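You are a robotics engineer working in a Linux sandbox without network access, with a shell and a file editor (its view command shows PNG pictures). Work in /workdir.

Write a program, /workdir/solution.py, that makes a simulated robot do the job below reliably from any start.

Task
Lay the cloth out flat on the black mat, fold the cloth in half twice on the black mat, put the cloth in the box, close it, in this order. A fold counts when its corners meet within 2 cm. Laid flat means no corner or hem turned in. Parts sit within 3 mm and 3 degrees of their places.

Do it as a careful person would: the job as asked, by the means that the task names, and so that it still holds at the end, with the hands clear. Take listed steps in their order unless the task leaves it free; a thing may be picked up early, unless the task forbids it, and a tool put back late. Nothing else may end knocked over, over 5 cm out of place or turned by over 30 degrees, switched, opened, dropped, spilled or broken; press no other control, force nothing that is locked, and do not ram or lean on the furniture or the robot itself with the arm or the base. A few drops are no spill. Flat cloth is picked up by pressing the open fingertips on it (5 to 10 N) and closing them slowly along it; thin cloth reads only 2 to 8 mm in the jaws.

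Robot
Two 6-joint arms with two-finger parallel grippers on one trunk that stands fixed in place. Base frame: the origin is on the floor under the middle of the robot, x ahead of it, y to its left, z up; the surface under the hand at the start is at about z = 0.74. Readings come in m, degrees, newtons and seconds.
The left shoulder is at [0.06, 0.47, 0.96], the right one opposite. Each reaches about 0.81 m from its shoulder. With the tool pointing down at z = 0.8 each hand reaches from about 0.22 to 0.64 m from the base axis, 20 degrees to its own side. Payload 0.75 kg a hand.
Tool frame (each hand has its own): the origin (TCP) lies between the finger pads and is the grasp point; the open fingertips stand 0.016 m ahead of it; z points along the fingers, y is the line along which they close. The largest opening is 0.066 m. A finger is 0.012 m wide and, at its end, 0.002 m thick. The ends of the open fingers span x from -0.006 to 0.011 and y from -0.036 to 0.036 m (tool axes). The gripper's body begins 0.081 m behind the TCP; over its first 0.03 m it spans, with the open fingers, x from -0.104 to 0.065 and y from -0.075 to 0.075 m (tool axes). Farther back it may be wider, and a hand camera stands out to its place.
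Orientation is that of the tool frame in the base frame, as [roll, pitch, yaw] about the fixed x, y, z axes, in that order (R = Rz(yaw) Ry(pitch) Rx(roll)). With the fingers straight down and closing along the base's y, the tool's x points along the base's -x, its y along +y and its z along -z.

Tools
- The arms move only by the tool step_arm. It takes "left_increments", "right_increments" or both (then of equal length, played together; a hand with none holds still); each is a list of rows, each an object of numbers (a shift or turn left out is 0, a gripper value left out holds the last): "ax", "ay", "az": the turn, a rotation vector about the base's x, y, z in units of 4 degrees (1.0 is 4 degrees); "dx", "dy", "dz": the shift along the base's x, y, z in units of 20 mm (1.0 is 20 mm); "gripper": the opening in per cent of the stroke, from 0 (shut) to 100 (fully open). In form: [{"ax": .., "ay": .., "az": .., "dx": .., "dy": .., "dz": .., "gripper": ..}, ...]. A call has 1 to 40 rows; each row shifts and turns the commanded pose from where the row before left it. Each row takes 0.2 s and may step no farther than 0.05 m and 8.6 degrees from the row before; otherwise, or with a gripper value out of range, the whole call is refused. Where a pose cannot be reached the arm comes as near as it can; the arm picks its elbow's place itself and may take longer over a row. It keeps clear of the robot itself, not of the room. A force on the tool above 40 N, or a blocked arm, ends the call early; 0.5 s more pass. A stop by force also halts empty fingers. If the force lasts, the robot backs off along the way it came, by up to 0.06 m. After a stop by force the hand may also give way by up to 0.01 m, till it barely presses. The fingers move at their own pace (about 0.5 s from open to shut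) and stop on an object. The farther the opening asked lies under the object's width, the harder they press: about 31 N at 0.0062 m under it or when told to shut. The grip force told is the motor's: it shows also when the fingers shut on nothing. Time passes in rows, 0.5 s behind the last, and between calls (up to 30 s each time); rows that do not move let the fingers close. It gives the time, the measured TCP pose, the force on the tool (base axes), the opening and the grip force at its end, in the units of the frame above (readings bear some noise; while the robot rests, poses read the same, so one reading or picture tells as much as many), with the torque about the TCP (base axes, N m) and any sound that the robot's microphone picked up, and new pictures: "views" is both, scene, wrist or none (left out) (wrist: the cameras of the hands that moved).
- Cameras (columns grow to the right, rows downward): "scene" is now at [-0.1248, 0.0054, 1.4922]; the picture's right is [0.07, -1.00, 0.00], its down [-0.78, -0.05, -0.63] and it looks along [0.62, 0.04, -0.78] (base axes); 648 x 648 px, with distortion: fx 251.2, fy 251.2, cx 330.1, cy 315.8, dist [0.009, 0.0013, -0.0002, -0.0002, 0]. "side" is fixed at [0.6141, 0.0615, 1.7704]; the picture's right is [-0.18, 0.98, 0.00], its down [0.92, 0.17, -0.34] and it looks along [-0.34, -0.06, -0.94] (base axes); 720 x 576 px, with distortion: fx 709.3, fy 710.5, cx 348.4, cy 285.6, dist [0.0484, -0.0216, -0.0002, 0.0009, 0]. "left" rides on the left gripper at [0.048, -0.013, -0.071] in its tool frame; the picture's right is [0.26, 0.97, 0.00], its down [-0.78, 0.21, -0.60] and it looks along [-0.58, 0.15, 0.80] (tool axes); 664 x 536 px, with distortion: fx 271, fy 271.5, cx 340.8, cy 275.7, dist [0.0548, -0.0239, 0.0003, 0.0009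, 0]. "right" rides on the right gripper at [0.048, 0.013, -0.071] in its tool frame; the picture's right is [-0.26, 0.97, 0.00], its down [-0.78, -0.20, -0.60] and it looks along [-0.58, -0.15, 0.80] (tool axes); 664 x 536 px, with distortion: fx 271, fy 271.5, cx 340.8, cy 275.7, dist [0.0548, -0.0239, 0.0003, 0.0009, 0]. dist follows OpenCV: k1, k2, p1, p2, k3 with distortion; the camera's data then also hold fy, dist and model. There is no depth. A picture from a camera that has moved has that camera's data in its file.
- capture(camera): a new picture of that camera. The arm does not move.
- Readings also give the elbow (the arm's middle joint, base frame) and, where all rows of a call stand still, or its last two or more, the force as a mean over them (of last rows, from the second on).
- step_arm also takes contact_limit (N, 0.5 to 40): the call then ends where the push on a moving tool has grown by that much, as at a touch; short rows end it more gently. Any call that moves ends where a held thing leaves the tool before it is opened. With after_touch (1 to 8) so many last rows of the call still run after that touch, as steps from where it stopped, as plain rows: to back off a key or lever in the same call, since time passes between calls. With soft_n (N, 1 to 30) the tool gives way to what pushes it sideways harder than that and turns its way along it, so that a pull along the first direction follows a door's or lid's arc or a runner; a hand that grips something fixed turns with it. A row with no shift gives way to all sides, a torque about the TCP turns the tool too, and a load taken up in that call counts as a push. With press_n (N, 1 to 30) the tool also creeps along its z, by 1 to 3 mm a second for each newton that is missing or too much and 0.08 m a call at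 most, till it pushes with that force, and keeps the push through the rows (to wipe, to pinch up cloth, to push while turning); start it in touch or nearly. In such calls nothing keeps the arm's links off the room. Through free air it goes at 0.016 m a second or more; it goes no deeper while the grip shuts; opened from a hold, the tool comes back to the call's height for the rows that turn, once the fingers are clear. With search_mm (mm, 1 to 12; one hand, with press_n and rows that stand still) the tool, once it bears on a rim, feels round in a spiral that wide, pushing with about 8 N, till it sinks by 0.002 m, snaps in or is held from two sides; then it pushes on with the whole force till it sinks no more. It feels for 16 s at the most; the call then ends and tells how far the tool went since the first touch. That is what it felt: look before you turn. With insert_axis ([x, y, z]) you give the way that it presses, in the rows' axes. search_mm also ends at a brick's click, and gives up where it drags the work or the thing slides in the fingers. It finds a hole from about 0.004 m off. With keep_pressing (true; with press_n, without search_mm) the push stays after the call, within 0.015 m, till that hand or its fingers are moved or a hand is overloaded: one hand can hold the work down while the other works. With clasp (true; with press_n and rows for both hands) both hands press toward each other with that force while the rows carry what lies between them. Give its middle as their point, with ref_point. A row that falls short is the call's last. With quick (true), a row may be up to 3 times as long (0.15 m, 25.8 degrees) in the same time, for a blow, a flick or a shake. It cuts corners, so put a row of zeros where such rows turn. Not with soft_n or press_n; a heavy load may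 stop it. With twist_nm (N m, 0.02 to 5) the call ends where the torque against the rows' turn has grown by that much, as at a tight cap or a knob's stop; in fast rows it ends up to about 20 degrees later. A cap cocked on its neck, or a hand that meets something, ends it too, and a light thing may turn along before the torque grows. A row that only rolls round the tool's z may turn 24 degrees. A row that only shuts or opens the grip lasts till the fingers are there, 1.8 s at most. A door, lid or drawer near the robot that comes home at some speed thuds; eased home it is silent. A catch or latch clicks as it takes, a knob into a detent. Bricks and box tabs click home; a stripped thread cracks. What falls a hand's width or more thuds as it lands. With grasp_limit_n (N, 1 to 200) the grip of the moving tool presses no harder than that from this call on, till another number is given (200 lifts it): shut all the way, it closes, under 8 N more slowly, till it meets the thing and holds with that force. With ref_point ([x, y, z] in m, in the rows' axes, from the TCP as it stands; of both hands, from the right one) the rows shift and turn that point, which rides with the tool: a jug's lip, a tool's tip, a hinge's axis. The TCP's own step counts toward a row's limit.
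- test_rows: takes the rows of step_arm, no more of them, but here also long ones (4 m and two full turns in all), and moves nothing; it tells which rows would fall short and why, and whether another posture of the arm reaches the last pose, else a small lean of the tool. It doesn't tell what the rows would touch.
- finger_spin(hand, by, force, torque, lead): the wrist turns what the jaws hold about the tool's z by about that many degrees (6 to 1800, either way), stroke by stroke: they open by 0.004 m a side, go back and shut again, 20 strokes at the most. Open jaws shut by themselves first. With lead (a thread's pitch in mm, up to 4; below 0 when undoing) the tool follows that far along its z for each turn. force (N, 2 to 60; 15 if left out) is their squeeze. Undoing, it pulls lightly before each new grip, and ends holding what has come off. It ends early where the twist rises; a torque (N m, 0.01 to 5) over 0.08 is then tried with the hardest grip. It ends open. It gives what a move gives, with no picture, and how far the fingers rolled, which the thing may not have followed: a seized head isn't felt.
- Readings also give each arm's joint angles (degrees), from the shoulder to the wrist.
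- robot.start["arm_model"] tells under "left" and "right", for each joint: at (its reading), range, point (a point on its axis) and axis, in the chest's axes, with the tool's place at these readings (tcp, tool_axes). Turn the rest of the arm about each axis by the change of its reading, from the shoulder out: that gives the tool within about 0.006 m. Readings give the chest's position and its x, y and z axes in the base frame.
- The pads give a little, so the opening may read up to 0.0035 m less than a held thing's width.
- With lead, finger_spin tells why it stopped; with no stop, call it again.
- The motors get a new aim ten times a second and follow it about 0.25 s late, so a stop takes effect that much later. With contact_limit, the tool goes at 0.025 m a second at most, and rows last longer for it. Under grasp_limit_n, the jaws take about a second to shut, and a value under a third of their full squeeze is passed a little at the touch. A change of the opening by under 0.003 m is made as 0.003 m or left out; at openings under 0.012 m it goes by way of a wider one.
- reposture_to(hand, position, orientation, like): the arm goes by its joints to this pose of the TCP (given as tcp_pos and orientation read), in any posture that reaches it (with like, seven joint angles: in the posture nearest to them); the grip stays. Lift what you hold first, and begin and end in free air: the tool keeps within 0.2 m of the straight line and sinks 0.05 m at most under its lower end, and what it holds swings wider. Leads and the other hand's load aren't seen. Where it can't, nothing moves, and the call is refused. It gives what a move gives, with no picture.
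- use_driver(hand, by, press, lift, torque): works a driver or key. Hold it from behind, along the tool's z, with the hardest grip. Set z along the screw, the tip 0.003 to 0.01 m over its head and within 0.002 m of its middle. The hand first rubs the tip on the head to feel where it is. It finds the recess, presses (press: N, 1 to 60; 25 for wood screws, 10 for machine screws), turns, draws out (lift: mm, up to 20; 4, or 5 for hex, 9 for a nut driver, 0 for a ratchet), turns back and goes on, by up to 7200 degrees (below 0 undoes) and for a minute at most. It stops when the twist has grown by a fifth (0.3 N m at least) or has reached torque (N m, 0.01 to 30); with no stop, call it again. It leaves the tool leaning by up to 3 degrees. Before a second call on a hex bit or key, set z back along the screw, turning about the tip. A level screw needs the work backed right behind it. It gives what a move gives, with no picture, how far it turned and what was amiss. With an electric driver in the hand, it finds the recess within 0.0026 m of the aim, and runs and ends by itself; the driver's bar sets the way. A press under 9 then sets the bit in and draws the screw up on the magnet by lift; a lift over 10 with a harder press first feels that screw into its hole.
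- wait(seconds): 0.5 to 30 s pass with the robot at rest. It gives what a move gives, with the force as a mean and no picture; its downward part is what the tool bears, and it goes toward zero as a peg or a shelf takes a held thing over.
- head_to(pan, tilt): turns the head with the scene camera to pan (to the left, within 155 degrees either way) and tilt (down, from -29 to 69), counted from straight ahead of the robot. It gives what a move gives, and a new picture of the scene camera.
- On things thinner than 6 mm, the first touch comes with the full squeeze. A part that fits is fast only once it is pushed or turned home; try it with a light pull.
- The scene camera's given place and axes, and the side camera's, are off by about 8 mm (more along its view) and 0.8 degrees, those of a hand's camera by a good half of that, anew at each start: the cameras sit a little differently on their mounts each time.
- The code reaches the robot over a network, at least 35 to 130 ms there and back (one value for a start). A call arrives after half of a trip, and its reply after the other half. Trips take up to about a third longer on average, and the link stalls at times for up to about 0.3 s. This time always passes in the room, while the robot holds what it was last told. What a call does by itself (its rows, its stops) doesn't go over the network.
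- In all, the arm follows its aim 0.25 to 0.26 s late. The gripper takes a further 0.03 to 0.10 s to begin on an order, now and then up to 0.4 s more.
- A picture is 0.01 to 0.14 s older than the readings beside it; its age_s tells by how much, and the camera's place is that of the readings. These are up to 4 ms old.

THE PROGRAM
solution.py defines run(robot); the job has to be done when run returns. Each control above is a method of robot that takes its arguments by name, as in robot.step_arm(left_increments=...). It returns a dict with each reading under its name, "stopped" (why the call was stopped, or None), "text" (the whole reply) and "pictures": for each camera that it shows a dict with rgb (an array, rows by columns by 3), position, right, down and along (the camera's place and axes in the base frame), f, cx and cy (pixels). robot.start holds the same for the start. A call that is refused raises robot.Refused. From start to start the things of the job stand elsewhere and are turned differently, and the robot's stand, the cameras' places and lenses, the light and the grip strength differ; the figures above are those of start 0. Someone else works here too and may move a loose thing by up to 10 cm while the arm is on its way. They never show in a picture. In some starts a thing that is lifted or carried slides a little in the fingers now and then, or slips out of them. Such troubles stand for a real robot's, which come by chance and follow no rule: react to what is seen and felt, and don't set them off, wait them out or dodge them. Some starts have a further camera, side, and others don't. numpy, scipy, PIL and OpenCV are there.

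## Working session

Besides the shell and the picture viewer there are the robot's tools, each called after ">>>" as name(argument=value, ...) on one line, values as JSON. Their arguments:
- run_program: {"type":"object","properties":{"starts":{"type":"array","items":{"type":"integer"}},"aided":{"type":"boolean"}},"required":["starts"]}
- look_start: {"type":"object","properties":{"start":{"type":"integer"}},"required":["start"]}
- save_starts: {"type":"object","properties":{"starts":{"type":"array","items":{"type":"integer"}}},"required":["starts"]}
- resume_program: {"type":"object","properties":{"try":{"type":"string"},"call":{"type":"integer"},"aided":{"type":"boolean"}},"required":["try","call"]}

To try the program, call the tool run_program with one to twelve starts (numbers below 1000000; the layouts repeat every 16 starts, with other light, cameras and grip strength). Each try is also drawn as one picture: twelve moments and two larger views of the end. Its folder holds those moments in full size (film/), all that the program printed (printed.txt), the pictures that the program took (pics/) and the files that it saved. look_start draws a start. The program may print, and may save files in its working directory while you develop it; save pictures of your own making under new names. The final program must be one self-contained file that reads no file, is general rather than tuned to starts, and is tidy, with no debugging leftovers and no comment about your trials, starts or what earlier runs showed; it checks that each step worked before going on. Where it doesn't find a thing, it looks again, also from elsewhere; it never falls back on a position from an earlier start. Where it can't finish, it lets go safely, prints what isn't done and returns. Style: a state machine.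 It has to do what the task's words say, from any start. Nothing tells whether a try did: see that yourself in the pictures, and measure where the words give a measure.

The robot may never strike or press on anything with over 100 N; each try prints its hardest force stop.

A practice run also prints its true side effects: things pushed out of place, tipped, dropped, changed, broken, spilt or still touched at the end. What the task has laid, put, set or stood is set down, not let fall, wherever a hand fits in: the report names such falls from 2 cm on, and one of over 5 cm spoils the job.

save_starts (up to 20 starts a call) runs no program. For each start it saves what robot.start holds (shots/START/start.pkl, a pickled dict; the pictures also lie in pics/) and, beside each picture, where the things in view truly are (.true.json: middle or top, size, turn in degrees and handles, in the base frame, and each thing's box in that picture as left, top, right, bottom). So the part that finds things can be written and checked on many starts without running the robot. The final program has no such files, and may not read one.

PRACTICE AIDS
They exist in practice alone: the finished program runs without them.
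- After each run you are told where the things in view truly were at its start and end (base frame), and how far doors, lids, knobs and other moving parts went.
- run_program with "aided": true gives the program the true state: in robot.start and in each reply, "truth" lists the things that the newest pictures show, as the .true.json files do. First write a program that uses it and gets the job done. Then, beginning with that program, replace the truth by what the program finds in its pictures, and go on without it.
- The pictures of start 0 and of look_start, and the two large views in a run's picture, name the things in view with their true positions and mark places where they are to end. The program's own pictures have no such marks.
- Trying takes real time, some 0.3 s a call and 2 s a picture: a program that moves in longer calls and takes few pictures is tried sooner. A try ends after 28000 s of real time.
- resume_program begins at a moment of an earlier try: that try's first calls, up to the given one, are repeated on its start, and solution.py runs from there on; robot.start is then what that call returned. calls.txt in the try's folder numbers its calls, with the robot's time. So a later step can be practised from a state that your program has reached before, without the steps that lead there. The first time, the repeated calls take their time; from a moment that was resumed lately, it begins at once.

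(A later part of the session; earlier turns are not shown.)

>>> run_program(starts=[0,1,3,4,5,6,7,9,10,12,13,24], aided=true)

```text
start 0: the program ran to its end; ended at 761 s after 519 calls; force stops 0; side effects: none; picture: runs/059_start0/film.png
truly, at the start (base frame, m): cloth middle [0.454, 0.008, 0.764], its own corners [[0.368, 0.081, 0.741], [0.45, -0.004, 0.741], [0.454, -0.095, 0.751], [0.493, 0.087, 0.741]], 21% lying open; box top [0.416, 0.294, 0.744], turned -4.0 degrees; cloth box middle [0.416, 0.294, 0.77], turned -4.0 degrees; box lid middle [0.383, -0.254, 0.759], turned 94.0 degrees
truly, at the end (base frame, m): black mat top [0.483, 0.03, 0.74], turned -90.0 degrees; cloth box middle [0.414, 0.299, 0.77], turned -5.0 degrees; box lid middle [0.415, 0.299, 0.81], turned 86.0 degrees; swabs carton middle [0.723, 0.483, 0.845], turned -92.0 degrees

start 1: the program ran to its end; ended at 416 s after 273 calls; force stops 0; side effects: none; picture: runs/059_start1/film.png
truly, at the start (base frame, m): cloth middle [0.428, 0.006, 0.763], its own corners [[0.342, 0.072, 0.741], [0.4, -0.017, 0.741], [0.429, -0.097, 0.741], [0.507, 0.082, 0.741]], 20% lying open; black mat top [0.483, 0.03, 0.74], turned -90.0 degrees; box top [0.466, 0.338, 0.744], turned 126.0 degrees; cloth box middle [0.466, 0.338, 0.77], turned 126.0 degrees; box lid middle [0.364, -0.271, 0.759], turned 175.0 degrees
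truly, at the end (base frame, m): cloth middle [0.373, -0.048, 0.743], its own corners [[0.368, -0.137, 0.741], [0.458, -0.24, 0.752], [0.548, 0.054, 0.741], [0.265, 0.138, 0.75]], 77% lying open; black mat top [0.483, 0.03, 0.74], turned -90.0 degrees; cloth box middle [0.461, 0.342, 0.77], turned 126.0 degrees; box lid middle [0.462, 0.342, 0.81], turned 126.0 degrees; swabs carton middle [0.723, 0.483, 0.845], turned -92.0 degrees

start 3: the program ran to its end; ended at 462 s after 287 calls; force stops 0; side effects: none; picture: runs/059_start3/film.png
truly, at the start (base frame, m): cloth middle [0.488, -0.063, 0.765], its own corners [[0.409, 0.015, 0.741], [0.475, -0.07, 0.741], [0.469, -0.171, 0.741], [0.588, 0.008, 0.741]], 22% lying open; black mat top [0.533, -0.02, 0.74], turned -90.0 degrees; box top [0.421, 0.308, 0.744], turned -88.0 degrees; cloth box middle [0.421, 0.308, 0.77], turned -88.0 degrees; box lid middle [0.482, -0.359, 0.759], turned -97.0 degrees
truly, at the end (base frame, m): cloth middle [0.382, -0.028, 0.743], its own corners [[0.304, -0.165, 0.741], [0.315, -0.186, 0.741], [0.306, 0.129, 0.741], [0.322, 0.119, 0.755]], 49% lying open; black mat top [0.533, -0.02, 0.74], turned -90.0 degrees; box top [0.419, 0.313, 0.744], turned -88.0 degrees; cloth box middle [0.419, 0.313, 0.77], turned -88.0 degrees; box lid middle [0.302, -0.061, 0.762], turned -90.0 degrees

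start 4: the program ran to its end; ended at 499 s after 362 calls; force stops 0; side effects: none; picture: runs/059_start4/film.png
truly, at the start (base frame, m): cloth middle [0.455, -0.025, 0.768], its own corners [[0.396, 0.062, 0.741], [0.44, -0.027, 0.741], [0.417, -0.122, 0.741], [0.533, 0.056, 0.75]], 18% lying open; black mat top [0.483, 0.03, 0.74], turned -90.0 degrees; box top [0.463, 0.39, 0.744], turned -78.0 degrees; cloth box middle [0.463, 0.39, 0.77], turned -78.0 degrees; box lid middle [0.455, -0.331, 0.759], turned 24.0 degrees
truly, at the end (base frame, m): cloth middle [0.369, -0.022, 0.743], its own corners [[0.299, -0.169, 0.746], [0.309, -0.161, 0.746], [0.302, 0.138, 0.741], [0.304, 0.131, 0.743]], 49% lying open; black mat top [0.483, 0.03, 0.74], turned -90.0 degrees; cloth box middle [0.464, 0.39, 0.77], turned -78.0 degrees; box lid middle [0.468, 0.391, 0.815], turned -77.0 degrees

start 5: the program ran to its end; ended at 650 s after 445 calls; force stops 0; side effects: none; picture: runs/059_start5/film.png
truly, at the start (base frame, m): cloth middle [0.526, 0.017, 0.761], its own corners [[0.444, 0.099, 0.741], [0.504, -0.003, 0.741], [0.536, -0.06, 0.77], [0.565, 0.101, 0.741]], 25% lying open; black mat top [0.533, 0.03, 0.74], turned -90.0 degrees; box top [0.509, 0.263, 0.744], turned 47.0 degrees; cloth box middle [0.509, 0.263, 0.77], turned 47.0 degrees; box lid middle [0.595, -0.219, 0.759], turned -91.0 degrees; head body middle [0.447, -1.04, 0.776], turned -90.0 degrees
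truly, at the end (base frame, m): cloth middle [0.412, 0.27, 0.77], its own corners [[0.517, 0.342, 0.747], [0.494, 0.14, 0.762], [0.38, 0.259, 0.752], [0.399, 0.447, 0.747]], 43% lying open; black mat top [0.533, 0.03, 0.74], turned -90.0 degrees; box top [0.402, 0.389, 0.744], turned 46.0 degrees; cloth box middle [0.402, 0.389, 0.77], turned 46.0 degrees; box lid middle [0.354, -0.468, 0.759], turned -90.0 degrees

start 6: the program ran to its end; ended at 435 s after 270 calls; force stops 0; side effects: none; picture: runs/059_start6/film.png
truly, at the start (base frame, m): cloth middle [0.406, -0.037, 0.765], its own corners [[0.328, 0.036, 0.741], [0.4, -0.056, 0.741], [0.419, -0.141, 0.741], [0.401, 0.059, 0.749]], 19% lying open; black mat top [0.533, -0.02, 0.74], turned -90.0 degrees; box top [0.395, 0.281, 0.744], turned 45.0 degrees; cloth box middle [0.395, 0.281, 0.77], turned 45.0 degrees; box lid middle [0.475, -0.324, 0.759], turned -81.0 degrees
truly, at the end (base frame, m): cloth middle [0.376, -0.009, 0.743], its own corners [[0.547, 0.119, 0.741], [0.251, 0.151, 0.741], [0.299, -0.141, 0.741], [0.497, -0.176, 0.741]], 85% lying open; black mat top [0.533, -0.02, 0.74], turned -90.0 degrees; cloth box middle [0.393, 0.288, 0.77], turned 49.0 degrees; box lid middle [0.392, 0.288, 0.81], turned -131.0 degrees

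start 7: the program ran to its end; ended at 538 s after 375 calls; force stops 0; side effects: none; picture: runs/059_start7/film.png
truly, at the start (base frame, m): cloth middle [0.44, -0.002, 0.765], its own corners [[0.339, 0.046, 0.741], [0.424, -0.017, 0.741], [0.452, -0.08, 0.758], [0.436, 0.087, 0.741]], 22% lying open; black mat top [0.483, -0.02, 0.74], turned -90.0 degrees; box top [0.452, 0.231, 0.744], turned 157.0 degrees; cloth box middle [0.452, 0.231, 0.77], turned 157.0 degrees; box lid middle [0.443, -0.403, 0.759], turned -180.0 degrees
truly, at the end (base frame, m): cloth middle [0.373, -0.021, 0.743], its own corners [[0.304, -0.158, 0.743], [0.314, -0.178, 0.75], [0.279, 0.124, 0.744], [0.326, 0.121, 0.743]], 53% lying open; black mat top [0.483, -0.02, 0.74], turned -90.0 degrees; box top [0.451, 0.238, 0.744], turned 158.0 degrees; cloth box middle [0.451, 0.238, 0.77], turned 158.0 degrees; box lid middle [0.302, -0.061, 0.761], turned 90.0 degrees

start 9: the program ran to its end; ended at 610 s after 439 calls; force stops 1, the hardest at 40 N; side effects: none; picture: runs/059_start9/film.png
truly, at the start (base frame, m): cloth middle [0.506, -0.022, 0.766], its own corners [[0.406, 0.018, 0.741], [0.491, -0.04, 0.741], [0.524, -0.122, 0.742], [0.525, 0.037, 0.741]], 20% lying open; black mat top [0.583, -0.02, 0.74], turned -90.0 degrees; box top [0.535, 0.232, 0.744], turned -21.0 degrees; cloth box middle [0.535, 0.232, 0.77], turned -21.0 degrees; box lid middle [0.549, -0.302, 0.759], turned 18.0 degrees
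truly, at the end (base frame, m): cloth middle [0.432, 0.274, 0.77], its own corners [[0.378, 0.465, 0.748], [0.429, 0.211, 0.781], [0.442, 0.108, 0.744], [0.359, 0.283, 0.756]], 30% lying open; black mat top [0.583, -0.02, 0.74], turned -90.0 degrees; box top [0.411, 0.385, 0.744], turned -23.0 degrees; cloth box middle [0.411, 0.385, 0.77], turned -23.0 degrees; box lid middle [0.363, -0.467, 0.759], turned 0.0 degrees

start 10: the program ran to its end; ended at 562 s after 379 calls; force stops 0; side effects: none; picture: runs/059_start10/film.png
truly, at the start (base frame, m): cloth middle [0.473, 0.01, 0.764], its own corners [[0.381, 0.072, 0.741], [0.45, 0.002, 0.741], [0.474, -0.088, 0.741], [0.546, 0.041, 0.741]], 19% lying open; black mat top [0.583, 0.03, 0.74], turned -90.0 degrees; box top [0.569, 0.252, 0.744], turned 179.0 degrees; cloth box middle [0.569, 0.252, 0.77], turned 179.0 degrees; box lid middle [0.537, -0.27, 0.759], turned 130.0 degrees
truly, at the end (base frame, m): cloth middle [0.451, 0.289, 0.772], its own corners [[0.342, 0.457, 0.753], [0.499, 0.252, 0.773], [0.467, 0.126, 0.741], [0.411, 0.259, 0.772]], 32% lying open; black mat top [0.583, 0.03, 0.74], turned -90.0 degrees; box top [0.412, 0.381, 0.744], turned 177.0 degrees; cloth box middle [0.412, 0.381, 0.77], turned 177.0 degrees; box lid middle [0.354, -0.475, 0.759], turned 90.0 degrees

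start 12: the program ran to its end; ended at 441 s after 292 calls; force stops 0; side effects: none; picture: runs/059_start12/film.png
truly, at the start (base frame, m): cloth middle [0.523, 0.007, 0.763], its own corners [[0.438, 0.077, 0.741], [0.51, -0.01, 0.741], [0.509, -0.085, 0.743], [0.551, 0.115, 0.746]], 19% lying open; black mat top [0.583, -0.02, 0.74], turned -90.0 degrees; box top [0.458, 0.263, 0.744], turned 119.0 degrees; cloth box middle [0.458, 0.263, 0.77], turned 119.0 degrees; box lid middle [0.53, -0.327, 0.759], turned 142.0 degrees
truly, at the end (base frame, m): cloth middle [0.329, -0.001, 0.744], its own corners [[0.397, -0.194, 0.746], [0.445, 0.1, 0.741], [0.324, 0.113, 0.743], [0.383, -0.1, 0.742]], 58% lying open; black mat top [0.583, -0.02, 0.74], turned -90.0 degrees; cloth box middle [0.459, 0.264, 0.77], turned 118.0 degrees; box lid middle [0.458, 0.265, 0.811], turned -62.0 degrees

start 13: the program ran to its end; ended at 494 s after 326 calls; force stops 0; side effects: none; picture: runs/059_start13/film.png
truly, at the start (base frame, m): cloth middle [0.499, -0.037, 0.764], its own corners [[0.409, 0.034, 0.741], [0.478, -0.05, 0.741], [0.505, -0.149, 0.741], [0.538, 0.042, 0.741]], 21% lying open; black mat top [0.533, -0.02, 0.74], turned -90.0 degrees; box top [0.517, 0.269, 0.744], turned -167.0 degrees; cloth box middle [0.517, 0.269, 0.77], turned -167.0 degrees; box lid middle [0.633, -0.274, 0.759], turned 101.0 degrees
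truly, at the end (base frame, m): cloth middle [0.373, -0.028, 0.743], its own corners [[0.299, 0.128, 0.741], [0.296, -0.184, 0.741], [0.303, -0.175, 0.744], [0.309, 0.119, 0.743]], 49% lying open; black mat top [0.533, -0.02, 0.74], turned -90.0 degrees; box top [0.515, 0.271, 0.744], turned -167.0 degrees; cloth box middle [0.515, 0.271, 0.77], turned -167.0 degrees; box lid middle [0.296, -0.43, 0.759], turned 89.0 degrees

start 24: the program ran to its end; ended at 445 s after 290 calls; force stops 0; side effects: none; picture: runs/059_start24/film.png
truly, at the start (base frame, m): cloth middle [0.515, 0.004, 0.765], its own corners [[0.417, 0.065, 0.741], [0.496, -0.016, 0.741], [0.524, -0.073, 0.741], [0.528, 0.066, 0.741]], 20% lying open; black mat top [0.533, -0.02, 0.74], turned -90.0 degrees; box top [0.467, 0.376, 0.744], turned -169.0 degrees; cloth box middle [0.467, 0.376, 0.77], turned -169.0 degrees; box lid middle [0.484, -0.312, 0.759], turned 31.0 degrees
truly, at the end (base frame, m): cloth middle [0.372, -0.021, 0.744], its own corners [[0.294, -0.18, 0.741], [0.303, -0.168, 0.745], [0.307, 0.125, 0.76], [0.309, 0.128, 0.76]], 50% lying open; black mat top [0.533, -0.02, 0.74], turned -90.0 degrees; box top [0.467, 0.376, 0.744], turned -169.0 degrees; cloth box middle [0.467, 0.376, 0.77], turned -169.0 degrees; box lid middle [0.293, -0.522, 0.759], turned 0.0 degrees
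```

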